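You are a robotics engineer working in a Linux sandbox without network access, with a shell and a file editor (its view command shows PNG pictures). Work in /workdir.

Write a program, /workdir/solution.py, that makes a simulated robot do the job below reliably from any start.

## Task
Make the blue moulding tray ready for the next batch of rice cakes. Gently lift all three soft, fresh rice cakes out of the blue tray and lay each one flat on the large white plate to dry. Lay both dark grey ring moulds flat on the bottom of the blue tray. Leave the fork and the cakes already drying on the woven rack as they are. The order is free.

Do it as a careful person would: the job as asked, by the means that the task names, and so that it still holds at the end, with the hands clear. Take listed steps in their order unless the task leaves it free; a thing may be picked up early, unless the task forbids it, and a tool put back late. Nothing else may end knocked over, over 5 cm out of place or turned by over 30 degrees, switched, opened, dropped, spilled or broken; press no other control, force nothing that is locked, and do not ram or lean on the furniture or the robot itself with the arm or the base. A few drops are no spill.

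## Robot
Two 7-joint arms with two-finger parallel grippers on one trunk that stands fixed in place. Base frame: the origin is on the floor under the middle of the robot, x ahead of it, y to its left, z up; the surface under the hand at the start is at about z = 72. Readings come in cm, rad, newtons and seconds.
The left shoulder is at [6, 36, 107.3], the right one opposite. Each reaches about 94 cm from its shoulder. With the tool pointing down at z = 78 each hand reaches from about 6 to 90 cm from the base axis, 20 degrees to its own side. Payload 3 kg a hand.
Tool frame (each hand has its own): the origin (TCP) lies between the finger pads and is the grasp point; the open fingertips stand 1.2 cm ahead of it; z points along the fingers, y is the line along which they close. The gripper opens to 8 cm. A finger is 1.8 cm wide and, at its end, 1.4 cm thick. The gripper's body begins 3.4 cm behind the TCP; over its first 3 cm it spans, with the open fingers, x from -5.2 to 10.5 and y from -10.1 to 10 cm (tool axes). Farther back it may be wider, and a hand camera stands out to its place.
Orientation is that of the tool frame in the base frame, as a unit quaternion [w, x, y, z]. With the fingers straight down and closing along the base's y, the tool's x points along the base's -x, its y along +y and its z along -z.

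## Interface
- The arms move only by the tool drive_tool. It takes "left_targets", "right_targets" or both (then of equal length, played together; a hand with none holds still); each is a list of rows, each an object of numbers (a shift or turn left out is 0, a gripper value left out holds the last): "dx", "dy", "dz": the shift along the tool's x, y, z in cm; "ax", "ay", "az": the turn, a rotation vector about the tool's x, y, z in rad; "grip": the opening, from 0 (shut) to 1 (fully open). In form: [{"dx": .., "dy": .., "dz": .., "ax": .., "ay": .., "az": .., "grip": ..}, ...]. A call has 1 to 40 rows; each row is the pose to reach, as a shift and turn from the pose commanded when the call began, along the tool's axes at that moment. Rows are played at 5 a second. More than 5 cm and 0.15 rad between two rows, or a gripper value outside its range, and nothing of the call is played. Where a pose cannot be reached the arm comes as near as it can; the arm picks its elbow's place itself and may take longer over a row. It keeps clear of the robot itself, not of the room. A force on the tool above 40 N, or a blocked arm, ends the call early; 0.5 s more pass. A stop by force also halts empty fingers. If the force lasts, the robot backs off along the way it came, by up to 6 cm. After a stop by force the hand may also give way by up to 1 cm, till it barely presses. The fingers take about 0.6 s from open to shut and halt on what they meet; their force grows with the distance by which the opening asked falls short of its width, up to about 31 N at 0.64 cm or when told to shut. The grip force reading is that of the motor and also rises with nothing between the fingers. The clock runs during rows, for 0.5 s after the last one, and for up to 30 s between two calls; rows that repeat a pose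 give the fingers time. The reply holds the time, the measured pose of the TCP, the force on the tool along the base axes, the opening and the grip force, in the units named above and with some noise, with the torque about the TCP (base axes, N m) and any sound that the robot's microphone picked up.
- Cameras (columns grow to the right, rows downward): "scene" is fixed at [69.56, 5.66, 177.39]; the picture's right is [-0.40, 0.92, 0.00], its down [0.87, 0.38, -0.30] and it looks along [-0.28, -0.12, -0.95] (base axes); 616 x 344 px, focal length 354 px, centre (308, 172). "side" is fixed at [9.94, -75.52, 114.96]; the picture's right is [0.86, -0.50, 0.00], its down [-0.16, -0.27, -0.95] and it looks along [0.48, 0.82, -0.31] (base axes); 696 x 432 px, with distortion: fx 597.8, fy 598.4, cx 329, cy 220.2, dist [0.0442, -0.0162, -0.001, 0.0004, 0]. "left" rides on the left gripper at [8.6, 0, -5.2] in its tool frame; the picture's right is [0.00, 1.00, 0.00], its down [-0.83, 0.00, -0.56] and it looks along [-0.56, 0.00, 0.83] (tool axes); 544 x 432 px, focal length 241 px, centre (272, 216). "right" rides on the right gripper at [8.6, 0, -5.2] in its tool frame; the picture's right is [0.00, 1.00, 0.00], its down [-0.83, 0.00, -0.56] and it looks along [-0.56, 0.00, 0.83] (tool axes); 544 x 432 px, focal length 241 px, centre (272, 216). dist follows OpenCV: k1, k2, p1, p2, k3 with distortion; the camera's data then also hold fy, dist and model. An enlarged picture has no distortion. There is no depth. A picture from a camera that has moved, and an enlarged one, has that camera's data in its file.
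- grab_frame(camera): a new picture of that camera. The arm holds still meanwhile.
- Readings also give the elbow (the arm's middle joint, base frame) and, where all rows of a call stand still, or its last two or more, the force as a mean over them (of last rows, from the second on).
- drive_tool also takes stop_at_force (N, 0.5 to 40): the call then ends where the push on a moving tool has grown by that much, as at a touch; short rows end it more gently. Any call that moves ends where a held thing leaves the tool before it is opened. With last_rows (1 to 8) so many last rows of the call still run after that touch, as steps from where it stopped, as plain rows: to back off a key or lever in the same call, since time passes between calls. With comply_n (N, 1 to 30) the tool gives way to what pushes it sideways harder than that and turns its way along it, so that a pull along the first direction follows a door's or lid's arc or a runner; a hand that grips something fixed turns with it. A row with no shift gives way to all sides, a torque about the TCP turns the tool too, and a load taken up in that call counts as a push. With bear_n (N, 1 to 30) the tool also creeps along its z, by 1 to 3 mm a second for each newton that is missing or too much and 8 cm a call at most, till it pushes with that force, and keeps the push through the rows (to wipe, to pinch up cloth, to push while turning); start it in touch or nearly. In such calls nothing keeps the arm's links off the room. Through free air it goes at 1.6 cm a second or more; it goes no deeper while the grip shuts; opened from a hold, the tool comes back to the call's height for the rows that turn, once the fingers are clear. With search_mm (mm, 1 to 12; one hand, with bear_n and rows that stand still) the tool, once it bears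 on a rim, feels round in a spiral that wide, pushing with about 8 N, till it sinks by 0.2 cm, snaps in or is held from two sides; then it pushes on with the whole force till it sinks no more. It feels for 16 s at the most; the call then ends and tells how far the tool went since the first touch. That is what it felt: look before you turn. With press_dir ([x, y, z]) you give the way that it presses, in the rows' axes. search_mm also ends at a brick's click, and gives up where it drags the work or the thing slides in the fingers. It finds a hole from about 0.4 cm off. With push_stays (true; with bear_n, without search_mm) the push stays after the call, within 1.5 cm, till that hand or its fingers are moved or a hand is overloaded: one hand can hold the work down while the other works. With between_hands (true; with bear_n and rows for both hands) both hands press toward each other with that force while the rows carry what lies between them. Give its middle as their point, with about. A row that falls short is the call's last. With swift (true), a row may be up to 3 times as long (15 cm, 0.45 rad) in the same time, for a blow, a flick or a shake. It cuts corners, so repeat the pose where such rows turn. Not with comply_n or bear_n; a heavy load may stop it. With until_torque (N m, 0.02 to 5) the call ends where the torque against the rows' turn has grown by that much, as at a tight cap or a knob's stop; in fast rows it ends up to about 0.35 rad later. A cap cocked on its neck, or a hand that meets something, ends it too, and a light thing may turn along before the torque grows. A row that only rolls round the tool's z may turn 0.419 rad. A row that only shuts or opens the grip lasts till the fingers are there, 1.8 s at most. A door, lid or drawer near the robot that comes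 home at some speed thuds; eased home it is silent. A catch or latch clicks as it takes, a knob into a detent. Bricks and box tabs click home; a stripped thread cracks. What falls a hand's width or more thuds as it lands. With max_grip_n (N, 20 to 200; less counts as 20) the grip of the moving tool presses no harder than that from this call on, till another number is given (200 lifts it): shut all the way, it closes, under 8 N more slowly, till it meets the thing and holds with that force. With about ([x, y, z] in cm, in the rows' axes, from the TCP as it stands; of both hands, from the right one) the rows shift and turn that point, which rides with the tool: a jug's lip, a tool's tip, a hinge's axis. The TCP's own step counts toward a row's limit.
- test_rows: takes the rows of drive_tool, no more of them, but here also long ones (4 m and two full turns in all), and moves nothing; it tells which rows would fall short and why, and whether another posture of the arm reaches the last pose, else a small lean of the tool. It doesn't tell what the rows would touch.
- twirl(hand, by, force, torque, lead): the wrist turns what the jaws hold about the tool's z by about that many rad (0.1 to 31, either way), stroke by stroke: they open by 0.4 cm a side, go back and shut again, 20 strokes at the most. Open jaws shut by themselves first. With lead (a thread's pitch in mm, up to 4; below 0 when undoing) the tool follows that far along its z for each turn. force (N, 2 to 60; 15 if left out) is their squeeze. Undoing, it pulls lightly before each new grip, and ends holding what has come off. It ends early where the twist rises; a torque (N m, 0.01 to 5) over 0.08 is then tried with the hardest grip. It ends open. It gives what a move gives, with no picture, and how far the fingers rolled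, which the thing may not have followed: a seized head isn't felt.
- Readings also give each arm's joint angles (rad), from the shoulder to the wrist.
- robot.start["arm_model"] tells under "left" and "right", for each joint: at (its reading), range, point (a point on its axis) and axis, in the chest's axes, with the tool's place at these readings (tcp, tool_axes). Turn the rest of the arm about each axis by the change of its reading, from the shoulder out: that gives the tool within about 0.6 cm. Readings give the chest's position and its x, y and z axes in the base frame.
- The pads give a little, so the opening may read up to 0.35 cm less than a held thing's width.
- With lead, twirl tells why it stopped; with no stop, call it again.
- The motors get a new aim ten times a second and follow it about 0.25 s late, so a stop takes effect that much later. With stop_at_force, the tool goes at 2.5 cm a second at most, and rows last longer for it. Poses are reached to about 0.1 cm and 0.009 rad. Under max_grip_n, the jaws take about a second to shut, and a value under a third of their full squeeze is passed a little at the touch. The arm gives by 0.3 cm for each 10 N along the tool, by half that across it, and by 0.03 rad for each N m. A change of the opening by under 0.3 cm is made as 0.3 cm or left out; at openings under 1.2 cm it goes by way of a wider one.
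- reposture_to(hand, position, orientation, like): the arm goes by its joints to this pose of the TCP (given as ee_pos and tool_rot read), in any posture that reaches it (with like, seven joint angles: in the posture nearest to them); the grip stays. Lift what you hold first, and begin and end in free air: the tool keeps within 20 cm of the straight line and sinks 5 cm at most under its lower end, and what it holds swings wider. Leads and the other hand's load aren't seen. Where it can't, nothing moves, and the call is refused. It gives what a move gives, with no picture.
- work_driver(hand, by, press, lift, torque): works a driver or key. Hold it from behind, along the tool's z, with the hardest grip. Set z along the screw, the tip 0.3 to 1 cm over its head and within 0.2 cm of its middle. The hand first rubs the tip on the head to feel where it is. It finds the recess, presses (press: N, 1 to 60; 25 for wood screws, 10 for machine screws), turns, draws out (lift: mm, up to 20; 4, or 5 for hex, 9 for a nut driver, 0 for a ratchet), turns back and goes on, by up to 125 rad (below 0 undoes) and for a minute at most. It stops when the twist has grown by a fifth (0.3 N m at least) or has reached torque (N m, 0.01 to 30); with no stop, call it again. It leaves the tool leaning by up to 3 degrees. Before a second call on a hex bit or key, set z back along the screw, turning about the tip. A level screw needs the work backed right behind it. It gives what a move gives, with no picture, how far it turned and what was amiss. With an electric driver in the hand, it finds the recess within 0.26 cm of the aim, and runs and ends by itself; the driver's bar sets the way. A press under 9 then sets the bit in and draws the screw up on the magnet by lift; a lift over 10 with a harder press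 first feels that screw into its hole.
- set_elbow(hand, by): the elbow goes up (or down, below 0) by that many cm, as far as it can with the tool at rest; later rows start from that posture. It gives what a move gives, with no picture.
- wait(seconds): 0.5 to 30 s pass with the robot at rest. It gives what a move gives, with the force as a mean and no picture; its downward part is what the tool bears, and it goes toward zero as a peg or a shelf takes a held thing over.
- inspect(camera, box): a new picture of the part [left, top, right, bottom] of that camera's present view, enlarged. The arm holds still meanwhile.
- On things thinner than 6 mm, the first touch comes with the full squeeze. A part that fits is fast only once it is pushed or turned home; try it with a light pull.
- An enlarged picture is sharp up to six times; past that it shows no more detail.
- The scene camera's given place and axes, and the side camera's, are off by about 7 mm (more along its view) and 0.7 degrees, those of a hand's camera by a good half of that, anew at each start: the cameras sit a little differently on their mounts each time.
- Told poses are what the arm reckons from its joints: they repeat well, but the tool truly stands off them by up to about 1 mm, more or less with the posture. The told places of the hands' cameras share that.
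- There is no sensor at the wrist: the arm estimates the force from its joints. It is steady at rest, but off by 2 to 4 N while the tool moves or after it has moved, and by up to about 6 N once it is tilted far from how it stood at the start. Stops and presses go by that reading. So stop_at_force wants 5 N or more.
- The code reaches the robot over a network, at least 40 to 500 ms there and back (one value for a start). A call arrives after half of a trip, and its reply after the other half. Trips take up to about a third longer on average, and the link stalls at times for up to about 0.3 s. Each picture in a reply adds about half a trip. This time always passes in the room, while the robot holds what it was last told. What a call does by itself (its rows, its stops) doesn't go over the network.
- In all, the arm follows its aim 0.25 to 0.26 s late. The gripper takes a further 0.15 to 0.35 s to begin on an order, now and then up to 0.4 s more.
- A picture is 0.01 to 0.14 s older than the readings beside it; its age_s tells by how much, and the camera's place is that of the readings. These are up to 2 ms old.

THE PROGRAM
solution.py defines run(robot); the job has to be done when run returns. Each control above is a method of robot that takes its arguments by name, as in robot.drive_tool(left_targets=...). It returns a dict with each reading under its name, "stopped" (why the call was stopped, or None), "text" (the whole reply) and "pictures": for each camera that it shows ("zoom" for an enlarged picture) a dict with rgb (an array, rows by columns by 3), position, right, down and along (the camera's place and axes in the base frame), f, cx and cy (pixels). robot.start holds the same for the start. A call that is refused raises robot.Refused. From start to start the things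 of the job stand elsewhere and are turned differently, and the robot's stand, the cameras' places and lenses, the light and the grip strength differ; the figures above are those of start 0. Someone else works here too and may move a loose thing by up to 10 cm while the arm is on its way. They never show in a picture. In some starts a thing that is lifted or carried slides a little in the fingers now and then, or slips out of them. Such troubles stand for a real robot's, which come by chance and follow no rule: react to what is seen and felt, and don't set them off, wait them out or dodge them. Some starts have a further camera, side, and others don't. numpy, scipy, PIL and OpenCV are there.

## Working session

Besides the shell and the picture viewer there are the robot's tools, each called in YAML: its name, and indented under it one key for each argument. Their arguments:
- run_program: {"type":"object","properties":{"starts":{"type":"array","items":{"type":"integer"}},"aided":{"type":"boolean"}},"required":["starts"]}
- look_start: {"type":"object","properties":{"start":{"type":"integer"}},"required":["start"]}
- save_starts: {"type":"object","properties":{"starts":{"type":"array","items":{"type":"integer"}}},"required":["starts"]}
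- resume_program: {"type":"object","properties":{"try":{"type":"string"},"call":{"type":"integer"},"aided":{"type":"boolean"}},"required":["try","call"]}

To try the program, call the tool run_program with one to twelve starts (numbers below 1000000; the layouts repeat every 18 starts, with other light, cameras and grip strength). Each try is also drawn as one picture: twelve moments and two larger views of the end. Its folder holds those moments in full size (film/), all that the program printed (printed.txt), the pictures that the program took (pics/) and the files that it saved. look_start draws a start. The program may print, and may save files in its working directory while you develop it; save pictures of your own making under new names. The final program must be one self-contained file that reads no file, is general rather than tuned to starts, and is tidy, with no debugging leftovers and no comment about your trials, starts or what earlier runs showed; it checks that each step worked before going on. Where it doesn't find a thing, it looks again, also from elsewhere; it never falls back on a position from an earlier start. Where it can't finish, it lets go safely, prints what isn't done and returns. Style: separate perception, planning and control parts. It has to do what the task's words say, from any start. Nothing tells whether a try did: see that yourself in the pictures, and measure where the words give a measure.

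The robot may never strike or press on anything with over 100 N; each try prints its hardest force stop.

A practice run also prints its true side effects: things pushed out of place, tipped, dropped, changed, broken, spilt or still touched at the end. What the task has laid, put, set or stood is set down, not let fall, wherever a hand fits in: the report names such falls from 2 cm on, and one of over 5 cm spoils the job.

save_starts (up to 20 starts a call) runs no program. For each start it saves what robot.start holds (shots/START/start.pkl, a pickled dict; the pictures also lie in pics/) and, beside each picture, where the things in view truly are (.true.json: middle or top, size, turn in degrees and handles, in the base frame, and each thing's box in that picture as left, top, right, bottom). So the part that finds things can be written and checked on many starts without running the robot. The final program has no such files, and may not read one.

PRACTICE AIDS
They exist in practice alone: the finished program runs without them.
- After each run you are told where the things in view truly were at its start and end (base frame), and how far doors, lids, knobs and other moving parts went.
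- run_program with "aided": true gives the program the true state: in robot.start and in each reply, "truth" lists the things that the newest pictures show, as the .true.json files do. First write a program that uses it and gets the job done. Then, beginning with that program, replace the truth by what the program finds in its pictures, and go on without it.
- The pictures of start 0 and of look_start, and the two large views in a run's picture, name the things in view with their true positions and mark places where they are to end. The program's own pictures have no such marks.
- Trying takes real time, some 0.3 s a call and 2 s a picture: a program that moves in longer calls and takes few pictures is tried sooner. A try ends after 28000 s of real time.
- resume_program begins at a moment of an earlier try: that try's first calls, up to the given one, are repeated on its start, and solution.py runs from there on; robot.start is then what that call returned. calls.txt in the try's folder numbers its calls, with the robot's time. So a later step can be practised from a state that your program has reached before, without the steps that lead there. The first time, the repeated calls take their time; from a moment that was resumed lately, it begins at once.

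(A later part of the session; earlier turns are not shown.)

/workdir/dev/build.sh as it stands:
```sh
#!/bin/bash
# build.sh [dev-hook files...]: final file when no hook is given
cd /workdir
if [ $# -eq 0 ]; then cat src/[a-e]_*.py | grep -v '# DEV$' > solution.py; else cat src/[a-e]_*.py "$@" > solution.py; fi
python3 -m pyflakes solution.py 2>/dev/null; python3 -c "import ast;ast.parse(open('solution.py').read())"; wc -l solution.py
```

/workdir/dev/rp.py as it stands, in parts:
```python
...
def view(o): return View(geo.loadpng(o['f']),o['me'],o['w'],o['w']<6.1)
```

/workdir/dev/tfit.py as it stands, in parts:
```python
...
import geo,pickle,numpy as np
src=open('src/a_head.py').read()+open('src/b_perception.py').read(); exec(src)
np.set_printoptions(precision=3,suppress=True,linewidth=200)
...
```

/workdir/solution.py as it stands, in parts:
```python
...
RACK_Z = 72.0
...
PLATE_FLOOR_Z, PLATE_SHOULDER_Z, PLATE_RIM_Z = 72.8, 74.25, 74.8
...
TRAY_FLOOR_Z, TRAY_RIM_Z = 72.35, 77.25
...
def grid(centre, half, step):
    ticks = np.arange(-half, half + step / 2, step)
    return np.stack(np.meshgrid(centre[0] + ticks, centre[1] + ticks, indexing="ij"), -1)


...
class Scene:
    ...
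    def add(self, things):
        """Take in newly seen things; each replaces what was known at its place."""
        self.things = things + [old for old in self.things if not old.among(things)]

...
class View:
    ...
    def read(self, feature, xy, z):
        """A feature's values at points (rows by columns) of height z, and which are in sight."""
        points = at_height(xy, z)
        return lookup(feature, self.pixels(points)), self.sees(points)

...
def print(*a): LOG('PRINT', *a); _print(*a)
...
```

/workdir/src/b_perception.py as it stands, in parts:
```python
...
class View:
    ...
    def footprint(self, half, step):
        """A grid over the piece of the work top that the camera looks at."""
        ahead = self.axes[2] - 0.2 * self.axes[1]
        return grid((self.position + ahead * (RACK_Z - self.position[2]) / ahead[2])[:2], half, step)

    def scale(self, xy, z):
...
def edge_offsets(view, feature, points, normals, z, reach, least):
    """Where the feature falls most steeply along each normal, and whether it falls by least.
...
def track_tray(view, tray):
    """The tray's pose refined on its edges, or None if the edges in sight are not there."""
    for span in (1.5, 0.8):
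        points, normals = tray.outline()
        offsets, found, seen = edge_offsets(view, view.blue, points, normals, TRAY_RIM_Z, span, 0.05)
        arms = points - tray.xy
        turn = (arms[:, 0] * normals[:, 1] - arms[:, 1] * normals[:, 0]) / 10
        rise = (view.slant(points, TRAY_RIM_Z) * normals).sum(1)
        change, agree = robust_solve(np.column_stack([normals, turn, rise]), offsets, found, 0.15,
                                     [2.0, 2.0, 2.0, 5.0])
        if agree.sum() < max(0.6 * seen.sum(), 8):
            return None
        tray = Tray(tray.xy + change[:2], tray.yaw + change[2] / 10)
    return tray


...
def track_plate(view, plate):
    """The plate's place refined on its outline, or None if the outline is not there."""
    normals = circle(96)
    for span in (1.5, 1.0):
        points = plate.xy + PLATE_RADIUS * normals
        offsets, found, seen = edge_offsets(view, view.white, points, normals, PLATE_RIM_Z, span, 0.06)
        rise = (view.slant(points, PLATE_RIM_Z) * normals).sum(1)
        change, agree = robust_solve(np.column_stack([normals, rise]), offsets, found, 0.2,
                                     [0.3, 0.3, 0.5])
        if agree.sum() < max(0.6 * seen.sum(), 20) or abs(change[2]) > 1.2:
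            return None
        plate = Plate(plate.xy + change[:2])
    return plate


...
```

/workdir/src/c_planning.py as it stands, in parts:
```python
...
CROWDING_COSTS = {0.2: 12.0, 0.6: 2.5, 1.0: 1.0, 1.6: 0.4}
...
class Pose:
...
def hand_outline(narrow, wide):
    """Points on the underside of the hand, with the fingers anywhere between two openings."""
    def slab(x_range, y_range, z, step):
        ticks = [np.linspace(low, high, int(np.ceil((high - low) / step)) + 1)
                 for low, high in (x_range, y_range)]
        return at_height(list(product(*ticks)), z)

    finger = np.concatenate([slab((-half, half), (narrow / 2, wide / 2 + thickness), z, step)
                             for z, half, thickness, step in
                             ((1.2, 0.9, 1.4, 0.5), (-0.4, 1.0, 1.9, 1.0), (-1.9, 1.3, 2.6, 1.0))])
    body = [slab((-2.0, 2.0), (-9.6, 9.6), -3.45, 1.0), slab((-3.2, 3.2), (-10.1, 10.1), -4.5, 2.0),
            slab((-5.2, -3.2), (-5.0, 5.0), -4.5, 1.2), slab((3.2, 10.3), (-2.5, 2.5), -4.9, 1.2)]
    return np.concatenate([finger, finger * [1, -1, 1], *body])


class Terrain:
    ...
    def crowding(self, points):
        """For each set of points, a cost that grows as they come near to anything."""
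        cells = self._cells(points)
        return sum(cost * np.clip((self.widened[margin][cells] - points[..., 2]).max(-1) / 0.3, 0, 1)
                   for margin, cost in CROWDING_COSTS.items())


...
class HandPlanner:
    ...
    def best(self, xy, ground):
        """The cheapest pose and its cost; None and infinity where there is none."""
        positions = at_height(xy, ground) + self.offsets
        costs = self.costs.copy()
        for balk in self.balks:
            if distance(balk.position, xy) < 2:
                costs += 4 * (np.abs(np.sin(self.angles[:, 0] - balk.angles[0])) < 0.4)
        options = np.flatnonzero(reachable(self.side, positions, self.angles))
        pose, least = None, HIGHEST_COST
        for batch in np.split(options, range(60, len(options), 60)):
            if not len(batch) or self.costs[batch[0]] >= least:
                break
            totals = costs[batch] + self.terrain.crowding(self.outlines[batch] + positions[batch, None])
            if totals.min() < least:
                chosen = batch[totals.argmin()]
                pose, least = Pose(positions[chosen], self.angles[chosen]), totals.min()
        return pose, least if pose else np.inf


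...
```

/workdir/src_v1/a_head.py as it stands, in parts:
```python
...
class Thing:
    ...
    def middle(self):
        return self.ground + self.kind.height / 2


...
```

```bash
cd /workdir; cat src/e_job.py
```

```text
# ----------------------------------------------------------------------------------- job

FIRST_LOOKS = [((55, -3), -0.1), ((35, -5), -0.35)]
FURTHER_LOOKS = [((62, -14), -0.1), ((35, 7), -0.35), ((35, -17), -0.35), ((26, -5), -0.45),
                 ((60, 14), -0.2), ((48, -5), -0.45)]
LOOK_AHEAD = {"tray": 0.0, "plate": 15.0}
ATTEMPTS_PER_THING, ATTEMPTS_IN_ALL = 4, 24


class Job:
    def __init__(self, robot):
        self.arms = {side: Arm(robot, side) for side in SIDES}
        self.arm = self.arms["left"]
        self.scene = Scene()
        self.drying = None
        self.balks = []
        self.attempts = []
        self.before_loss = None
        self.to_lay_anew = []

    def park(self):
        self.arm.travel(park_pose(self.arm.side))
        self.arm.unwind()

    def use(self, side):
        """Work with this arm; the other one is parked first."""
        if side != self.arm.side:
            self.park()
            self.arm = self.arms[side]

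    def survey(self):
        """Look over the whole work place, from further places while something is missing."""
        views = []
        looks = sorted(FIRST_LOOKS, key=lambda look: distance(look[0], self.arm.pose.position))
        for xy, pitch in looks + FURTHER_LOOKS:
            pose = camera_pose(xy, pitch)
            if not reachable(self.arm.side, pose.position, pose.angles):
                self.use(nearer_side(xy))
            self.arm.travel(pose)
            views.append(self.arm.look())
            self.arm.unwind()
            if len(views) >= len(FIRST_LOOKS):
                self.scene = read_scene(views)
                if not missing(self.scene):
                    break
        if self.drying is None:
            self.drying = self.scene.drying
        elif missing(self.scene) == [CAKE.name]:
            add_stray_cakes(views, self.scene, self.drying)
        if self.before_loss is not None:
            self.to_lay_anew += [thing for thing in self.scene.things
                                 if not thing.among(self.before_loss)]
            self.before_loss = None

    def waiting(self):
        """The things still to be laid, with those that have fallen or leave others no room."""
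        return [thing for thing in self.scene.things if thing.kind.destination in self.scene.dishes
                and (thing.among(self.to_lay_anew) or not lies_well(self.scene, thing))]

    def attempts_on(self, thing):
        return sum(other.kind is thing.kind and other.among([thing]) for other in self.attempts)

    def grasp_for(self, thing, heading):
        pose, _ = plan_grasp(self.scene, thing, self.arm.side, heading, self.balks)
        if pose is None:
            raise StepFailed(f"there is no way to take the {thing.kind.name}")
        return pose

    def look_for(self, thing):
        """The thing as it is seen from where the hand is, or None."""
        seen = observe(self.arm.look(), self.scene, thing.support, [thing.kind])
        return next((other for other in seen if other.among([thing])), None)

    def approach(self, thing):
        """Bring the hand above a thing and look closely. Gives the thing as seen, and the grasp,
        which is turned as nearly as may be like the hand that will lay it down."""
        self.use(side_for(self.scene, thing))
        set_down = plan_set_down(self.scene.without(thing), thing.kind, self.arm.side,
                                 (0, 0, 0), self.balks)
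        pose = self.grasp_for(thing, set_down.angles[0])
        for _ in range(3):
            self.go_above(pose)
            seen, hover = self.look_for(thing), pose
            if seen is None:
                self.balks.append(hover)
                raise StepFailed(f"the {thing.kind.name} is not where it was")
            thing, pose = seen, self.grasp_for(seen, hover.angles[0])
            if np.abs(pose.angles - hover.angles).sum() < 0.5:
                break
        return thing, pose

    def go_above(self, pose):
        if not self.arm.travel(pose):
            self.balks.append(pose)
            raise StepFailed(f"the {self.arm.side} hand did not get to where it was sent")

    def lower(self, pose, beyond, tolerance):
        """Lower the hand to a pose. False if it met something on its way down."""
        self.go_above(pose)
        if not self.arm.descend(pose, beyond, tolerance):
            self.balks.append(pose)
            self.arm.rise(2.5)
            return False
        return True

    def lift_cake(self, cake):
        """Close on a cake and raise it a little. Whether it comes along."""
        arm = self.arm
        hold = CAKE_HOLDS[np.clip(self.attempts_on(cake), 1, len(CAKE_HOLDS)) - 1]
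        arm.set_opening(hold + 0.45)
        arm.set_opening(hold)
        arm.rise(1.2)
        before = arm.look()
        arm.rise(0.7)
        after = arm.look()
        return shows_rice(after) and cake_slide(before, after) < 0.35

    def lift_ring(self):
        """Close on a ring and raise it a little. Whether it is held across; if not, whatever
        the fingers have is lowered again."""
        arm = self.arm
        arm.rise(RING.gap)
        arm.set_opening(0, max_grip_n=GRIP_FORCE)
        start = arm.pose
        arm.rise(1.5)
        if arm.opening > 2 * RING.radius - 0.8:
            return True
        arm.follow([start], CREEP, stop_at_force=TOUCH_FORCE)
        return False

    def take(self, thing, pose):
        """Grip a thing with the fingertips on the ground beside it."""
        self.arm.set_opening(thing.kind.approach)
        if not self.lower(pose, beyond=0.7, tolerance=0.6):
            raise StepFailed("the hand met something on its way down")
        self.scene.things.remove(thing)
        self.arm.load = thing.kind
        if not (self.lift_cake(thing) if thing.kind is CAKE else self.lift_ring()):
            self.balks.append(pose)
            raise StepFailed(f"the {thing.kind.name} did not come up with the hand")
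        self.to_lay_anew = [other for other in self.to_lay_anew if not other.among([thing])]

    def carry_to(self, pose):
        """Carry the load to a pose and look from there; None if the hand did not get there."""
        arm, kind = self.arm, self.arm.load
        arrived = arm.travel(pose)
        view = arm.look()
        if not (shows_rice(view) if kind is CAKE else arm.opening > RING.radius):
            arm.load = None
            raise StepFailed(f"the {kind.name} slipped out of the hand")
        return view if arrived else None

    def find_again(self, name):
        """Look for a dish, and what lies in it, with the load in the hand. Whether it has moved."""
        known, count = self.scene.dishes[name], len(self.scene.on(name))
        looks = sorted(FIRST_LOOKS + FURTHER_LOOKS,
                       key=lambda look: distance(look[0], known.xy - [LOOK_AHEAD[name], 0]))
        for pose in [self.arm.pose.raised(12)] + [camera_pose(*look) for look in looks]:
            view = reachable(self.arm.side, pose.position, pose.angles) and self.carry_to(pose)
            dish = view and FIND_DISH[name](view)
            if dish:
                self.scene.dishes[name] = dish
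                self.scene.clear(name)
                if len(observe(view, self.scene, name, (CAKE, RING))) >= count:
                    return distance(dish.xy, known.xy) > 1
        raise StepFailed(f"the {name} is not to be found")

    def bring_down(self, like):
        """Carry the load to its destination, look there, and lower it to the floor."""
        kind, name, sure = self.arm.load, self.arm.load.destination, False
        for _ in range(6):
            hover = plan_set_down(self.scene, kind, self.arm.side, like, self.balks)
            view = self.carry_to(hover)
            if view is None:
                self.balks.append(hover)
            elif sure or DISH_STAYS[name](view, self.scene.dishes[name]):
                observe(view, self.scene, name, [kind])
                like = (hover.angles[0], *like[1:])
                pose = plan_set_down(self.scene, kind, self.arm.side, like, self.balks)
                if self.lower(pose, *((0, 0.15) if kind is CAKE else (0.9, 1.2))):
                    return
                sure = False
            else:
                sure = not self.find_again(name)
        raise StepFailed(f"the {kind.name} could not be brought to the {name}")

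    def let_go(self):
        """Open the hand where it is, and raise it."""
        arm = self.arm
        if arm.load:
            arm.set_opening(arm.load.release)
            arm.load = None
        arm.follow([arm.pose.raised(2.5)], CAREFUL)
        arm.follow([arm.pose.aloft()], LOADED)
        arm.set_opening(FULL_OPENING)

    def transfer(self, thing):
        """Move a thing to its destination. If that fails, it is put back."""
        thing, pose = self.approach(thing)
        if thing not in self.waiting():
            return
        kind, arm = thing.kind, self.arm
        try:
            self.take(thing, pose)
            self.before_loss = list(self.scene.things)
            try:
                self.bring_down(pose.angles)
            except StepFailed:
                if arm.load:
                    arm.travel(pose)
                    arm.descend(pose, 0.7, 0.6)
                raise
        finally:
            self.let_go()
        if not self.look_for(replace(thing, support=kind.destination, xy=arm.pose.position[:2])):
            raise StepFailed(f"the {kind.name} is not where it was laid")
        self.before_loss = None

    def work(self):
        self.use("right")
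        while True:
            self.survey()
            waiting = [thing for thing in self.waiting()
                       if self.attempts_on(thing) < ATTEMPTS_PER_THING]
            if not waiting or len(self.attempts) == ATTEMPTS_IN_ALL:
                return
            thing = next_in_turn(self.scene, waiting, self.to_lay_anew, self.balks)
            self.attempts.append(thing)
            try:
                self.transfer(thing)
            except StepFailed as failure:
                print(f"Looking again: {failure}.")
                if isinstance(failure, NoRoom):
                    self.to_lay_anew += self.scene.on(thing.kind.destination)

    def shortcomings(self):
        return ([f"{name} not found" for name in missing(self.scene)]
                + [f"a {thing.kind.name} does not lie well in the {thing.kind.destination}"
                   for thing in self.scene.things if not lies_well(self.scene, thing)])


def run(robot):
    job = Job(robot)
    for step in (job.work, job.park):
        try:
            step()
        except robot.Refused as refusal:
            print(f"Stopped: {refusal}.")
    shortcomings = job.shortcomings()
    print("Not done: " + "; ".join(shortcomings) + "." if shortcomings else
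          "Done: the cakes lie on the plate and the rings in the tray.")
```

```bash
cd /workdir; dev/build.sh; python3 -m pyflakes solution.py; awk 'length>100{print FILENAME": "FNR": "length}' solution.py; grep -n "LOG\|truth\|DEV\|open(" solution.py; python3 - <<'E'
import ast,re,collections
src=open('solution.py').read()
t=ast.parse(src)
names=set()
for n in ast.walk(t):
    if isinstance(n,(ast.FunctionDef,ast.ClassDef)): names.add(n.name)
for n in t.body:
    if isinstance(n,ast.Assign):
        for tg in n.targets:
            for m in ast.walk(tg):
                if isinstance(m,ast.Name): names.add(m.id)
for n in sorted(names):
    c=len(re.findall(r'\b'+n+r'\b',src))
    if c<2: print('unused',n)
E
```

```text
1247 solution.py
solution.py: 304: 101
solution.py: 362: 101
solution.py: 395: 103
solution.py: 734: 101
solution.py: 786: 104
python3.13: No module named pyflakes
```

```bash
cd /workdir; python3 - <<'E'
import re
def sub(f,a,b):
    s=open(f).read(); assert s.count(a)==1,(f,a,s.count(a)); open(f,'w').write(s.replace(a,b))
B='src/b_perception.py'; C='src/c_planning.py'
sub(B,"""        return grid((self.position + ahead * (RACK_Z - self.position[2]) / ahead[2])[:2], half, step)
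""","""        middle = self.position + ahead * (RACK_Z - self.position[2]) / ahead[2]
        return grid(middle[:2], half, step)
""")
sub(B,"""        offsets, found, seen = edge_offsets(view, view.blue, points, normals, TRAY_RIM_Z, span, 0.05)
""","""        offsets, found, seen = edge_offsets(view, view.blue, points, normals, TRAY_RIM_Z,
                                            span, 0.05)
""")
sub(B,"""        offsets, found, seen = edge_offsets(view, view.white, points, normals, PLATE_RIM_Z, span, 0.06)
""","""        offsets, found, seen = edge_offsets(view, view.white, points, normals, PLATE_RIM_Z,
                                            span, 0.06)
""")
sub(C,"""    body = [slab((-2.0, 2.0), (-9.6, 9.6), -3.45, 1.0), slab((-3.2, 3.2), (-10.1, 10.1), -4.5, 2.0),
            slab((-5.2, -3.2), (-5.0, 5.0), -4.5, 1.2), slab((3.2, 10.3), (-2.5, 2.5), -4.9, 1.2)]
""","""    body = [slab((-2.0, 2.0), (-9.6, 9.6), -3.45, 1.0),
            slab((-3.2, 3.2), (-10.1, 10.1), -4.5, 2.0),
            slab((-5.2, -3.2), (-5.0, 5.0), -4.5, 1.2),
            slab((3.2, 10.3), (-2.5, 2.5), -4.9, 1.2)]
""")
sub(C,"""        return sum(cost * np.clip((self.widened[margin][cells] - points[..., 2]).max(-1) / 0.3, 0, 1)
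                   for margin, cost in CROWDING_COSTS.items())
""","""        depths = {margin: (height[cells] - points[..., 2]).max(-1)
                  for margin, height in self.widened.items()}
        return sum(cost * np.clip(depths[margin] / 0.3, 0, 1)
                   for margin, cost in CROWDING_COSTS.items())
""")
sub(C,"""            totals = costs[batch] + self.terrain.crowding(self.outlines[batch] + positions[batch, None])
""","""            outlines = self.outlines[batch] + positions[batch, None]
            totals = costs[batch] + self.terrain.crowding(outlines)
""")
E
dev/build.sh; awk 'length>100{print FILENAME": "FNR": "length}' solution.py; python3 -c "import solution"; md5sum solution.py
```

```text
1255 solution.py
64d157840d287c42963ae41dbd952597  solution.py
```

run_program:
  starts: [78,79,80,81,82,83,84,85,86]

```text
start 78: the program ran to its end; ended at 272 s after 134 calls; force stops 0; side effects: none; picture: runs/023_start78/film.png
truly, at the start (base frame, cm): fresh rice cake middle [33.3, -13.2, 73.0]; dinner plate middle [69.9, -15.5, 73.4], turned 49.0 degrees; fresh rice cake middle [39.4, -15.2, 73.0]; fresh rice cake middle [38.7, -4.9, 73.0]; ring mould middle [60.5, 9.3, 72.6], turned -169.0 degrees; blue tray top [33.8, -7.9, 72.3], turned -89.0 degrees; ring mould middle [69.6, 9.1, 72.6], turned 162.0 degrees; drying rice cake middle [55.7, 18.1, 72.7], turned 67.0 degrees; drying rice cake middle [49.4, 19.3, 72.7], turned -82.0 degrees; drying rice cake middle [62.0, 18.6, 72.7], turned 154.0 degrees; drying rice cake middle [55.6, 24.0, 72.7], turned -154.0 degrees; drying rice cake middle [67.4, 18.7, 72.8], turned -113.0 degrees; drying rice cake middle [43.5, 20.5, 72.8], turned 43.0 degrees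; drying rice cake middle [62.1, 24.2, 72.7], turned -110.0 degrees; drying rice cake middle [49.2, 25.1, 72.7], turned 144.0 degrees; drying rice cake middle [67.3, 23.9, 72.8], turned -97.0 degrees
truly, at the end (base frame, cm): fresh rice cake middle [67.9, -12.2, 73.4]; dinner plate middle [69.9, -15.5, 73.4], turned 49.0 degrees; fresh rice cake middle [67.8, -18.6, 73.4]; fresh rice cake middle [73.7, -15.4, 73.5]; ring mould middle [38.6, -2.7, 72.9], turned -144.0 degrees; blue tray top [33.8, -7.9, 72.3], turned -89.0 degrees; ring mould middle [38.6, -13.0, 72.9], turned 136.0 degrees; drying rice cake middle [61.7, 48.3, 72.8], turned 67.0 degrees; drying rice cake middle [57.3, 42.5, 72.7], turned -69.0 degrees; drying rice cake middle [62.9, 42.7, 72.7], turned -148.0 degrees; drying rice cake middle [55.4, 48.3, 72.7], turned 142.0 degrees; drying rice cake middle [67.1, 48.1, 72.7], turned 179.0 degrees; drying rice cake middle [68.1, 42.0, 72.8], turned -69.0 degrees; drying rice cake middle [62.4, 36.8, 72.7], turned -29.0 degrees; drying rice cake middle [55.8, 53.7, 72.8], turned 58.0 degrees; drying rice cake middle [50.8, 42.8, 72.7], turned -121.0 degrees
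Done: the cakes lie on the plate and the rings in the tray.

start 79: the program ran to its end; ended at 266 s after 132 calls; force stops 0; side effects: none; picture: runs/023_start79/film.png
truly, at the start (base frame, cm): fresh rice cake middle [34.8, -12.5, 73.0]; dinner plate middle [74.4, -12.3, 73.5], turned 7.0 degrees; fresh rice cake middle [40.9, -14.5, 73.0]; fresh rice cake middle [40.0, -4.1, 73.0]; ring mould middle [54.3, -1.3, 72.6], turned -174.0 degrees; blue tray top [35.2, -7.3, 72.3], turned -88.0 degrees; ring mould middle [71.8, 10.6, 72.6], turned -89.0 degrees; drying rice cake middle [62.0, 18.6, 72.7], turned 154.0 degrees; drying rice cake middle [55.7, 18.1, 72.7], turned 67.0 degrees; drying rice cake middle [62.1, 24.2, 72.7], turned -110.0 degrees; drying rice cake middle [55.6, 24.0, 72.7], turned -154.0 degrees; drying rice cake middle [67.4, 18.7, 72.8], turned -113.0 degrees; drying rice cake middle [67.3, 23.9, 72.8], turned -97.0 degrees; drying rice cake middle [49.4, 19.3, 72.7], turned -82.0 degrees; drying rice cake middle [62.0, 29.7, 72.7], turned -11.0 degrees; drying rice cake middle [49.2, 25.1, 72.7], turned 144.0 degrees
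truly, at the end (base frame, cm): fresh rice cake middle [72.5, -8.8, 73.4]; dinner plate middle [74.4, -12.3, 73.5], turned 7.0 degrees; fresh rice cake middle [72.6, -15.2, 73.4]; fresh rice cake middle [78.3, -11.9, 73.6]; ring mould middle [40.0, -1.9, 72.9], turned -174.0 degrees; blue tray top [35.2, -7.3, 72.3], turned -88.0 degrees; ring mould middle [35.6, -16.8, 72.9], turned -106.0 degrees; drying rice cake middle [57.3, 42.5, 72.7], turned -69.0 degrees; drying rice cake middle [62.9, 42.7, 72.7], turned -148.0 degrees; drying rice cake middle [55.4, 48.3, 72.7], turned 142.0 degrees; drying rice cake middle [68.1, 42.0, 72.8], turned -69.0 degrees; drying rice cake middle [62.4, 36.8, 72.7], turned -29.0 degrees; drying rice cake middle [56.4, 36.4, 72.7], turned 97.0 degrees; drying rice cake middle [50.8, 42.8, 72.7], turned -121.0 degrees; drying rice cake middle [49.1, 48.5, 72.8], turned -76.0 degrees; drying rice cake middle [67.8, 36.8, 72.7], turned -161.0 degrees
Done: the cakes lie on the plate and the rings in the tray.

start 80: the program ran to its end; ended at 295 s after 136 calls; force stops 0; side effects: none; picture: runs/023_start80/film.png
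truly, at the start (base frame, cm): fresh rice cake middle [34.1, -11.3, 73.1]; dinner plate middle [77.5, -8.2, 73.5], turned -16.0 degrees; fresh rice cake middle [33.4, -18.3, 73.2]; fresh rice cake middle [42.6, -15.6, 73.2]; ring mould middle [74.9, 15.2, 72.8], turned -102.0 degrees; blue tray top [39.2, -11.2, 72.4], turned -175.0 degrees; ring mould middle [64.8, 14.4, 72.6], turned 118.0 degrees; drying rice cake middle [49.4, 24.3, 72.7], turned -82.0 degrees; drying rice cake middle [55.7, 23.1, 72.7], turned 67.0 degrees; drying rice cake middle [43.5, 25.5, 72.8], turned 43.0 degrees; drying rice cake middle [49.2, 30.1, 72.7], turned 144.0 degrees; drying rice cake middle [55.6, 29.0, 72.7], turned -154.0 degrees; drying rice cake middle [44.0, 31.1, 72.7], turned -156.0 degrees; drying rice cake middle [62.0, 23.6, 72.7], turned 154.0 degrees; drying rice cake middle [37.6, 24.7, 72.7], turned 112.0 degrees; drying rice cake middle [62.1, 29.2, 72.7], turned -110.0 degrees
truly, at the end (base frame, cm): fresh rice cake middle [78.2, -4.7, 73.5]; dinner plate middle [77.5, -8.2, 73.5], turned -16.0 degrees; fresh rice cake middle [73.0, -8.0, 73.5]; fresh rice cake middle [79.4, -11.2, 73.6]; ring mould middle [44.9, -15.0, 73.1], turned -102.0 degrees; blue tray top [39.6, -10.9, 72.4], turned -174.0 degrees; ring mould middle [32.2, -14.1, 73.1], turned 110.0 degrees; drying rice cake middle [62.4, 41.8, 72.7], turned -29.0 degrees; drying rice cake middle [62.9, 47.7, 72.7], turned -148.0 degrees; drying rice cake middle [57.3, 47.5, 72.7], turned -69.0 degrees; drying rice cake middle [56.4, 41.4, 72.7], turned 97.0 degrees; drying rice cake middle [68.1, 47.0, 72.8], turned -69.0 degrees; drying rice cake middle [67.8, 41.8, 72.7], turned -161.0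 degrees; drying rice cake middle [61.7, 53.3, 72.8], turned 67.0 degrees; drying rice cake middle [55.4, 53.3, 72.7], turned 142.0 degrees; drying rice cake middle [50.8, 47.8, 72.7], turned -121.0 degrees
Done: the cakes lie on the plate and the rings in the tray.

start 81: the program ran to its end; ended at 294 s after 153 calls; force stops 0; side effects: none; picture: runs/023_start81/film.png
truly, at the start (base frame, cm): fresh rice cake middle [33.3, -3.2, 73.0]; dinner plate middle [69.7, -4.9, 73.4], turned -76.0 degrees; fresh rice cake middle [39.4, -5.2, 73.0]; fresh rice cake middle [38.7, 5.1, 73.0]; ring mould middle [58.4, 19.2, 72.6], turned -161.0 degrees; blue tray top [33.9, 2.0, 72.3], turned -89.0 degrees; ring mould middle [75.0, 19.3, 72.8], turned -147.0 degrees; drying rice cake middle [55.7, 28.1, 72.7], turned 67.0 degrees; drying rice cake middle [62.0, 28.6, 72.7], turned 154.0 degrees; drying rice cake middle [55.6, 34.0, 72.7], turned -154.0 degrees; drying rice cake middle [62.1, 34.2, 72.7], turned -110.0 degrees; drying rice cake middle [67.4, 28.7, 72.8], turned -113.0 degrees; drying rice cake middle [49.4, 29.3, 72.7], turned -82.0 degrees; drying rice cake middle [67.3, 33.9, 72.8], turned -97.0 degrees; drying rice cake middle [49.2, 35.1, 72.7], turned 144.0 degrees; drying rice cake middle [62.0, 39.6, 72.7], turned -11.0 degrees
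truly, at the end (base frame, cm): fresh rice cake middle [67.7, -1.7, 73.4]; dinner plate middle [69.7, -4.9, 73.4], turned -76.0 degrees; fresh rice cake middle [67.7, -8.0, 73.4]; fresh rice cake middle [73.5, -4.8, 73.5]; ring mould middle [38.8, 7.3, 72.9], turned -127.0 degrees; blue tray top [34.1, 2.3, 72.3], turned -88.0 degrees; ring mould middle [33.9, -7.3, 72.9], turned 161.0 degrees; drying rice cake middle [62.4, 46.7, 72.7], turned -29.0 degrees; drying rice cake middle [56.4, 46.4, 72.7], turned 97.0 degrees; drying rice cake middle [62.0, 39.6, 72.7], turned -11.0 degrees; drying rice cake middle [55.3, 40.2, 72.7], turned -164.0 degrees; drying rice cake middle [57.3, 52.5, 72.7], turned -69.0 degrees; drying rice cake middle [67.8, 46.8, 72.7], turned -161.0 degrees; drying rice cake middle [62.9, 52.7, 72.7], turned -148.0 degrees; drying rice cake middle [67.3, 39.2, 72.8], turned 6.0 degrees; drying rice cake middle [50.0, 46.6, 72.8], turned 173.0 degrees
Looking again: the rice cake did not come up with the hand.
Done: the cakes lie on the plate and the rings in the tray.

start 82: the program ran to its end; ended at 269 s after 132 calls; force stops 0; side effects: none; picture: runs/023_start82/film.png
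truly, at the start (base frame, cm): fresh rice cake middle [38.3, -8.2, 73.0]; dinner plate middle [76.3, -10.2, 73.4], turned -98.0 degrees; fresh rice cake middle [44.4, -10.2, 73.0]; fresh rice cake middle [43.7, 0.1, 73.0]; ring mould middle [61.2, 11.0, 72.6], turned 44.0 degrees; blue tray top [38.8, -2.9, 72.3], turned -89.0 degrees; ring mould middle [76.8, 13.3, 72.6], turned 20.0 degrees; drying rice cake middle [60.6, 29.0, 72.7], turned -154.0 degrees; drying rice cake middle [60.7, 23.1, 72.7], turned 67.0 degrees; drying rice cake middle [67.1, 29.2, 72.7], turned -110.0 degrees; drying rice cake middle [60.3, 35.2, 72.7], turned -164.0 degrees; drying rice cake middle [54.2, 30.1, 72.7], turned 144.0 degrees; drying rice cake middle [67.0, 23.6, 72.7], turned 154.0 degrees; drying rice cake middle [54.4, 24.3, 72.7], turned -82.0 degrees; drying rice cake middle [67.0, 34.7, 72.7], turned -11.0 degrees; drying rice cake middle [54.0, 36.0, 72.7], turned -48.0 degrees
truly, at the end (base frame, cm): fresh rice cake middle [74.4, -6.9, 73.4]; dinner plate middle [76.3, -10.2, 73.4], turned -98.0 degrees; fresh rice cake middle [74.4, -13.4, 73.4]; fresh rice cake middle [80.2, -10.1, 73.5]; ring mould middle [43.8, -8.0, 72.9], turned 44.0 degrees; blue tray top [38.8, -3.0, 72.3], turned -89.0 degrees; ring mould middle [43.6, 2.0, 72.9], turned 21.0 degrees; drying rice cake middle [62.3, 47.5, 72.7], turned -69.0 degrees; drying rice cake middle [61.4, 41.4, 72.7], turned 97.0 degrees; drying rice cake middle [55.8, 47.8, 72.7], turned -121.0 degrees; drying rice cake middle [55.0, 41.6, 72.8], turned 173.0 degrees; drying rice cake middle [60.4, 53.3, 72.7], turned 142.0 degrees; drying rice cake middle [67.4, 41.8, 72.7], turned -29.0 degrees; drying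 rice cake middle [67.9, 47.7, 72.7], turned -148.0 degrees; drying rice cake middle [60.3, 35.2, 72.7], turned -164.0 degrees; drying rice cake middle [54.1, 53.5, 72.8], turned -76.0 degrees
Done: the cakes lie on the plate and the rings in the tray.

start 83: the program ran to its end; ended at 294 s after 136 calls; force stops 0; side effects: none; picture: runs/023_start83/film.png
truly, at the start (base frame, cm): fresh rice cake middle [34.8, -2.6, 73.0]; dinner plate middle [74.2, -3.0, 73.5], turned -80.0 degrees; fresh rice cake middle [40.4, -5.6, 73.0]; fresh rice cake middle [41.5, 4.7, 73.0]; ring mould middle [63.8, 18.2, 72.6], turned -50.0 degrees; blue tray top [36.2, 2.5, 72.3], turned -99.0 degrees; ring mould middle [74.5, 19.6, 72.8], turned 39.0 degrees; drying rice cake middle [55.7, 28.1, 72.7], turned 67.0 degrees; drying rice cake middle [62.0, 28.6, 72.7], turned 154.0 degrees; drying rice cake middle [49.4, 29.3, 72.7], turned -82.0 degrees; drying rice cake middle [55.6, 34.0, 72.7], turned -154.0 degrees; drying rice cake middle [62.1, 34.2, 72.7], turned -110.0 degrees; drying rice cake middle [67.4, 28.7, 72.8], turned -113.0 degrees; drying rice cake middle [49.2, 35.1, 72.7], turned 144.0 degrees; drying rice cake middle [43.5, 30.5, 72.8], turned 43.0 degrees; drying rice cake middle [67.3, 33.9, 72.8], turned -97.0 degrees
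truly, at the end (base frame, cm): fresh rice cake middle [64.4, -0.5, 73.3]; dinner plate middle [66.1, -3.6, 73.2], turned -81.0 degrees; fresh rice cake middle [64.4, -6.8, 73.3]; fresh rice cake middle [70.1, -3.5, 73.3]; ring mould middle [40.1, -3.4, 72.9], turned -50.0 degrees; blue tray top [36.2, 2.5, 72.3], turned -99.0 degrees; ring mould middle [41.7, 6.7, 72.9], turned 39.0 degrees; drying rice cake middle [62.4, 46.7, 72.7], turned -29.0 degrees; drying rice cake middle [56.4, 46.4, 72.7], turned 97.0 degrees; drying rice cake middle [62.0, 39.6, 72.7], turned -11.0 degrees; drying rice cake middle [55.3, 40.2, 72.7], turned -164.0 degrees; drying rice cake middle [57.3, 52.5, 72.7], turned -69.0 degrees; drying rice cake middle [67.8, 46.8, 72.7], turned -161.0 degrees; drying rice cake middle [62.9, 52.7, 72.7], turned -148.0 degrees; drying rice cake middle [67.3, 39.2, 72.8], turned 6.0 degrees; drying rice cake middle [50.0, 46.6, 72.8], turned 173.0 degrees
Done: the cakes lie on the plate and the rings in the tray.

start 84: the program ran to its end; ended at 278 s after 134 calls; force stops 0; side effects: none; picture: runs/023_start84/film.png
truly, at the start (base frame, cm): fresh rice cake middle [34.9, 2.8, 73.0]; dinner plate middle [79.0, -13.3, 73.5], turned 101.0 degrees; fresh rice cake middle [28.9, 4.9, 73.0]; fresh rice cake middle [29.4, -5.4, 73.0]; ring mould middle [55.6, 8.1, 72.6], turned 37.0 degrees; blue tray top [34.3, -2.4, 72.3], turned 90.0 degrees; ring mould middle [72.8, 13.0, 72.6], turned 165.0 degrees; drying rice cake middle [49.2, 30.1, 72.7], turned 144.0 degrees; drying rice cake middle [55.6, 29.0, 72.7], turned -154.0 degrees; drying rice cake middle [49.4, 24.3, 72.7], turned -82.0 degrees; drying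 rice cake middle [55.7, 23.1, 72.7], turned 67.0 degrees; drying rice cake middle [55.3, 35.2, 72.7], turned -164.0 degrees; drying rice cake middle [49.1, 35.9, 72.7], turned -48.0 degrees; drying rice cake middle [44.0, 31.1, 72.7], turned -156.0 degrees; drying rice cake middle [43.5, 25.5, 72.8], turned 43.0 degrees; drying rice cake middle [62.1, 29.2, 72.7], turned -110.0 degrees
truly, at the end (base frame, cm): fresh rice cake middle [86.2, -6.0, 73.4]; dinner plate middle [82.7, -5.7, 73.4], turned 93.0 degrees; fresh rice cake middle [78.9, -3.9, 73.5]; fresh rice cake middle [79.9, -10.3, 73.5]; ring mould middle [29.3, -7.8, 72.9], turned 37.0 degrees; blue tray top [34.4, -2.4, 72.3], turned 90.0 degrees; ring mould middle [29.2, 2.6, 72.9], turned 165.0 degrees; drying rice cake middle [57.3, 47.5, 72.7], turned -69.0 degrees; drying rice cake middle [62.4, 41.7, 72.7], turned -29.0 degrees; drying rice cake middle [62.9, 47.7, 72.7], turned -148.0 degrees; drying rice cake middle [56.4, 41.4, 72.7], turned 97.0 degrees; drying rice cake middle [68.1, 47.0, 72.8], turned -69.0 degrees; drying rice cake middle [61.7, 53.3, 72.8], turned 67.0 degrees; drying rice cake middle [67.8, 41.8, 72.7], turned -161.0 degrees; drying rice cake middle [55.4, 53.3, 72.7], turned 142.0 degrees; drying rice cake middle [50.9, 47.8, 72.7], turned -121.0 degrees
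Done: the cakes lie on the plate and the rings in the tray.

start 85: the program ran to its end; ended at 260 s after 133 calls; force stops 0; side effects: none; picture: runs/023_start85/film.png
truly, at the start (base frame, cm): fresh rice cake middle [32.1, -4.2, 73.3]; dinner plate middle [76.2, -8.3, 73.4], turned 105.0 degrees; fresh rice cake middle [30.1, -10.3, 73.3]; fresh rice cake middle [40.9, -9.2, 73.2]; ring mould middle [50.9, 16.9, 72.6], turned -179.0 degrees; blue tray top [37.7, -4.5, 72.5], turned -177.0 degrees; ring mould middle [67.2, 14.0, 72.6], turned 80.0 degrees; drying rice cake middle [54.4, 24.3, 72.7], turned -82.0 degrees; drying rice cake middle [60.7, 23.1, 72.7], turned 67.0 degrees; stained tin lid middle [69.8, -34.8, 65.7], turned -88.0 degrees; drying rice cake middle [48.5, 25.5, 72.8], turned 43.0 degrees; drying rice cake middle [60.6, 29.0, 72.7], turned -154.0 degrees; drying rice cake middle [54.2, 30.0, 72.7], turned 144.0 degrees; drying rice cake middle [67.0, 23.6, 72.7], turned 154.0 degrees; drying rice cake middle [42.6, 24.7, 72.7], turned 112.0 degrees; drying rice cake middle [49.0, 31.1, 72.7], turned -156.0 degrees
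truly, at the end (base frame, cm): fresh rice cake middle [79.6, -8.4, 73.5]; dinner plate middle [76.2, -8.3, 73.4], turned 105.0 degrees; fresh rice cake middle [74.4, -11.8, 73.4]; fresh rice cake middle [74.4, -5.1, 73.4]; ring mould middle [27.7, -5.1, 73.3], turned 138.0 degrees; blue tray top [37.9, -4.5, 72.5], turned -177.0 degrees; ring mould middle [43.4, -9.2, 73.0], turned 80.0 degrees; drying rice cake middle [61.4, 41.4, 72.7], turned 97.0 degrees; drying rice cake middle [55.9, 47.8, 72.7], turned -121.0 degrees; drying rice cake middle [55.0, 41.6, 72.8], turned 173.0 degrees; drying rice cake middle [67.4, 41.7, 72.7], turned -29.0 degrees; drying rice cake middle [60.3, 35.2, 72.7], turned -164.0 degrees; drying rice cake middle [54.1, 35.9, 72.7], turned -48.0 degrees; drying rice cake middle [49.2, 47.9, 72.7], turned 74.0 degrees; drying rice cake middle [49.0, 41.9, 72.7], turned -128.0 degrees; drying rice cake middle [67.0, 34.6, 72.7], turned -11.0 degrees
Done: the cakes lie on the plate and the rings in the tray.

start 86: the program ran to its end; ended at 260 s after 132 calls; force stops 0; side effects: none; picture: runs/023_start86/film.png
truly, at the start (base frame, cm): fresh rice cake middle [33.3, -8.2, 73.0]; dinner plate middle [71.9, -12.9, 73.4], turned 164.0 degrees; fresh rice cake middle [39.4, -10.2, 73.0]; fresh rice cake middle [38.7, 0.1, 73.0]; ring mould middle [57.9, 10.5, 72.6], turned -162.0 degrees; blue tray top [33.8, -3.0, 72.3], turned -89.0 degrees; ring mould middle [68.0, 13.0, 72.6], turned -90.0 degrees; drying rice cake middle [62.1, 29.2, 72.7], turned -110.0 degrees; drying rice cake middle [55.6, 29.0, 72.7], turned -154.0 degrees; drying rice cake middle [62.0, 23.6, 72.7], turned 154.0 degrees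; drying rice cake middle [62.0, 34.6, 72.7], turned -11.0 degrees; drying rice cake middle [67.3, 28.9, 72.8], turned -97.0 degrees; drying rice cake middle [55.7, 23.1, 72.7], turned 67.0 degrees; drying rice cake middle [55.3, 35.2, 72.7], turned -164.0 degrees; drying rice cake middle [67.3, 34.2, 72.8], turned 6.0 degrees; drying rice cake middle [67.4, 23.7, 72.8], turned -113.0 degrees
truly, at the end (base frame, cm): fresh rice cake middle [69.7, -9.7, 73.4]; dinner plate middle [71.9, -12.9, 73.4], turned 164.0 degrees; fresh rice cake middle [69.7, -16.0, 73.4]; fresh rice cake middle [75.7, -12.7, 73.6]; ring mould middle [38.6, 2.1, 72.9], turned -159.0 degrees; blue tray top [33.8, -3.0, 72.3], turned -89.0 degrees; ring mould middle [33.6, -12.8, 72.9], turned -168.0 degrees; drying rice cake middle [62.4, 41.7, 72.7], turned -29.0 degrees; drying rice cake middle [56.4, 41.4, 72.7], turned 97.0 degrees; drying rice cake middle [68.1, 47.0, 72.8], turned -69.0 degrees; drying rice cake middle [67.8, 41.8, 72.7], turned -161.0 degrees; drying rice cake middle [50.0, 41.6, 72.8], turned 173.0 degrees; drying rice cake middle [62.0, 34.6, 72.7], turned -11.0 degrees; drying rice cake middle [55.3, 35.2, 72.7], turned -164.0 degrees; drying rice cake middle [67.3, 34.2, 72.8], turned 6.0 degrees; drying rice cake middle [73.1, 41.4, 72.8], turned 94.0 degrees
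Done: the cakes lie on the plate and the rings in the tray.
```

View /workdir/runs/023_start81/film.png

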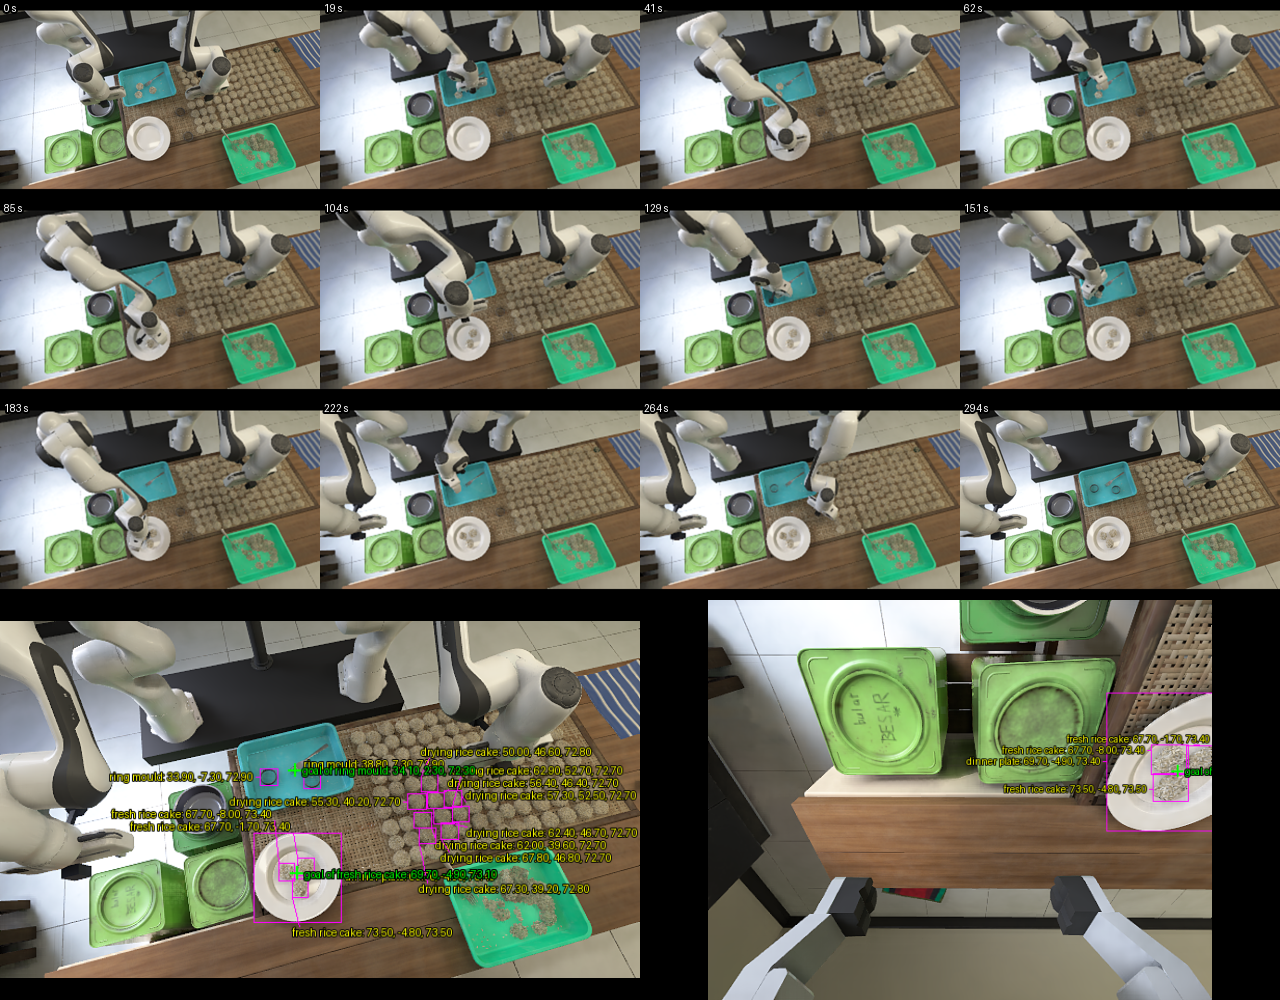

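```bash
cd /workdir; ls runs/023_start81 runs/023_start81/pics runs/023_start81/film; cat runs/023_start81/calls.txt | cut -c1-200 | head -90; cat dev/sh.py
```

```text
runs/023_start81:
calls.txt
film
film.png
pics
printed.txt
solution.py

runs/023_start81/film:
00_0s.png
01_19s.png
02_41s.png
03_62s.png
04_85s.png
05_104s.png
06_129s.png
07_151s.png
08_183s.png
09_222s.png
10_264s.png
11_294s.png

runs/023_start81/pics:
000_left.json
000_left.png
000_right.json
000_right.png
000_scene.json
000_scene.png
000_side.json
000_side.png
003_right.json
003_right.png
006_right.json
006_right.png
008_right.json
008_right.png
019_right.json
019_right.png
021_right.json
021_right.png
024_right.json
024_right.png
034_right.json
034_right.png
037_right.json
037_right.png
039_right.json
039_right.png
042_right.json
042_right.png
052_right.json
052_right.png
054_right.json
054_right.png
057_right.json
057_right.png
067_right.json
067_right.png
070_right.json
070_right.png
072_right.json
072_right.png
076_right.json
076_right.png
086_right.json
086_right.png
088_right.json
088_right.png
097_right.json
097_right.png
099_right.json
099_right.png
101_right.json
101_right.png
111_right.json
111_right.png
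113_right.json
113_right.png
116_right.json
116_right.png
125_right.json
125_right.png
127_right.json
127_right.png
129_right.json
129_right.png
133_left.json
133_left.png
144_left.json
144_left.png
153_left.json
153_left.png
155_left.json
155_left.png
157_left.json
157_left.png
160_left.json
160_left.png
170_left.json
170_left.png
179_left.json
179_left.png
181_left.json
181_left.png
183_left.json
183_left.png
1 2.2 s drive_tool
2 4.6 s drive_tool
3 4.6 s grab_frame
4 7.2 s drive_tool
5 7.3 s grab_frame
6 12.1 s drive_tool
7 12.1 s grab_frame
8 13.6 s drive_tool
9 15.0 s drive_tool
10 18.8 s drive_tool
11 22.1 s drive_tool
12 23.2 s drive_tool
13 24.9 s drive_tool
14 26.7 s drive_tool
15 26.8 s grab_frame
16 28.4 s drive_tool
17 28.5 s grab_frame
18 35.2 s drive_tool
19 35.3 s grab_frame
20 37.4 s drive_tool
21 41.0 s drive_tool
22 43.4 s drive_tool
23 44.6 s drive_tool
24 47.0 s drive_tool
25 48.8 s drive_tool
26 50.0 s drive_tool
27 50.0 s grab_frame
28 52.9 s drive_tool
29 53.0 s grab_frame
30 55.4 s drive_tool
31 55.5 s grab_frame
32 61.9 s drive_tool
33 62.0 s grab_frame
34 63.5 s drive_tool
35 65.1 s drive_tool
36 68.9 s drive_tool
37 72.0 s drive_tool
38 73.4 s drive_tool
39 74.9 s drive_tool
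40 76.7 s drive_tool
41 76.7 s grab_frame
42 78.4 s drive_tool
43 78.4 s grab_frame
44 84.6 s drive_tool
45 84.7 s grab_frame
46 86.5 s drive_tool
47 90.1 s drive_tool
48 92.2 s drive_tool
49 93.8 s drive_tool
50 96.2 s drive_tool
51 98.0 s drive_tool
52 99.2 s drive_tool
53 99.2 s grab_frame
54 104.1 s drive_tool
55 104.2 s grab_frame
56 106.6 s drive_tool
57 106.7 s grab_frame
58 113.1 s drive_tool
59 114.4 s drive_tool
60 114.5 s grab_frame
61 115.8 s drive_tool
62 117.2 s drive_tool
63 120.8 s drive_tool
64 124.0 s drive_tool
65 125.2 s drive_tool
66 126.8 s drive_tool
67 128.6 s drive_tool
68 128.7 s grab_frame
69 130.3 s drive_tool
70 130.4 s grab_frame
71 131.6 s drive_tool
72 134.0 s drive_tool
73 135.6 s drive_tool
74 136.8 s drive_tool
75 141.6 s drive_tool
76 143.0 s drive_tool
77 143.0 s grab_frame
78 145.5 s drive_tool
79 145.5 s grab_frame
80 150.0 s drive_tool
81 150.1 s grab_frame
82 151.2 s drive_tool
83 152.6 s drive_tool
84 156.2 s drive_tool
85 159.4 s drive_tool
86 161.6 s drive_tool
87 163.3 s drive_tool
88 165.1 s drive_tool
89 165.1 s grab_frame
90 166.8 s drive_tool
"""show looks: python3 dev/sh.py COLS SCALE RUN:START:n,n ..."""
exec(open('/workdir/dev/rp.py').read())
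import cv2
cols,scale=int(sys.argv[1]),float(sys.argv[2]); ims=[]
for a in sys.argv[3:]:
    r,s,ns=a.split(':'); L={o['n']:o for o in looks(f'/workdir/runs/{r}_start{s}')}
    for n in ns.split(','):
        o=L[int(n)]; v=view(o); im=np.ascontiguousarray(v.picture['rgb'][...,::-1])
        for name,c in o['truth']:
            if name[:4] in('fres','ring'):
                p=v.pixels(np.array(c,float)); cv2.circle(im,(int(p[0]),int(p[1])),2,(0,0,255),-1)
        cv2.putText(im,f'{s}:{n}',(5,20),0,0.6,(0,255,255),2); ims.append(im)
while len(ims)%cols: ims.append(ims[0]*0)
cv2.imwrite('/tmp/o.png',cv2.resize(np.vstack([np.hstack(ims[i:i+cols]) for i in range(0,len(ims),cols)]),None,fx=scale,fy=scale))
```

```bash
cd /workdir; python3 - <<'E'
import cv2,numpy as np
d='runs/023_start81/pics/'
ims=[]
for n in ['076','086','088','099','101','111']:
    im=cv2.imread(d+n+'_right.png'); cv2.putText(im,n,(5,20),0,0.6,(0,255,255),2); ims.append(im)
cv2.imwrite('/tmp/o.png',np.vstack([np.hstack(ims[:3]),np.hstack(ims[3:])]))
E
cat runs/023_start81/pics/086_right.json; cat runs/023_start81/pics/088_right.json
```

```text
{"position": [46.18, -9.83, 80.79], "right": [-0.5579, -0.8298, -0.0017], "down": [-0.7298, 0.4897, 0.4771], "along": [-0.3951, 0.2675, -0.8789], "f": 240.6, "cx": 272.0, "cy": 216.0, "age_s": 0.038}{"position": [46.17, -9.83, 81.48], "right": [-0.5582, -0.8296, -0.0022], "down": [-0.7298, 0.4899, 0.4769], "along": [-0.3946, 0.2677, -0.879], "f": 240.6, "cx": 272.0, "cy": 216.0, "age_s": 0.048}
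```

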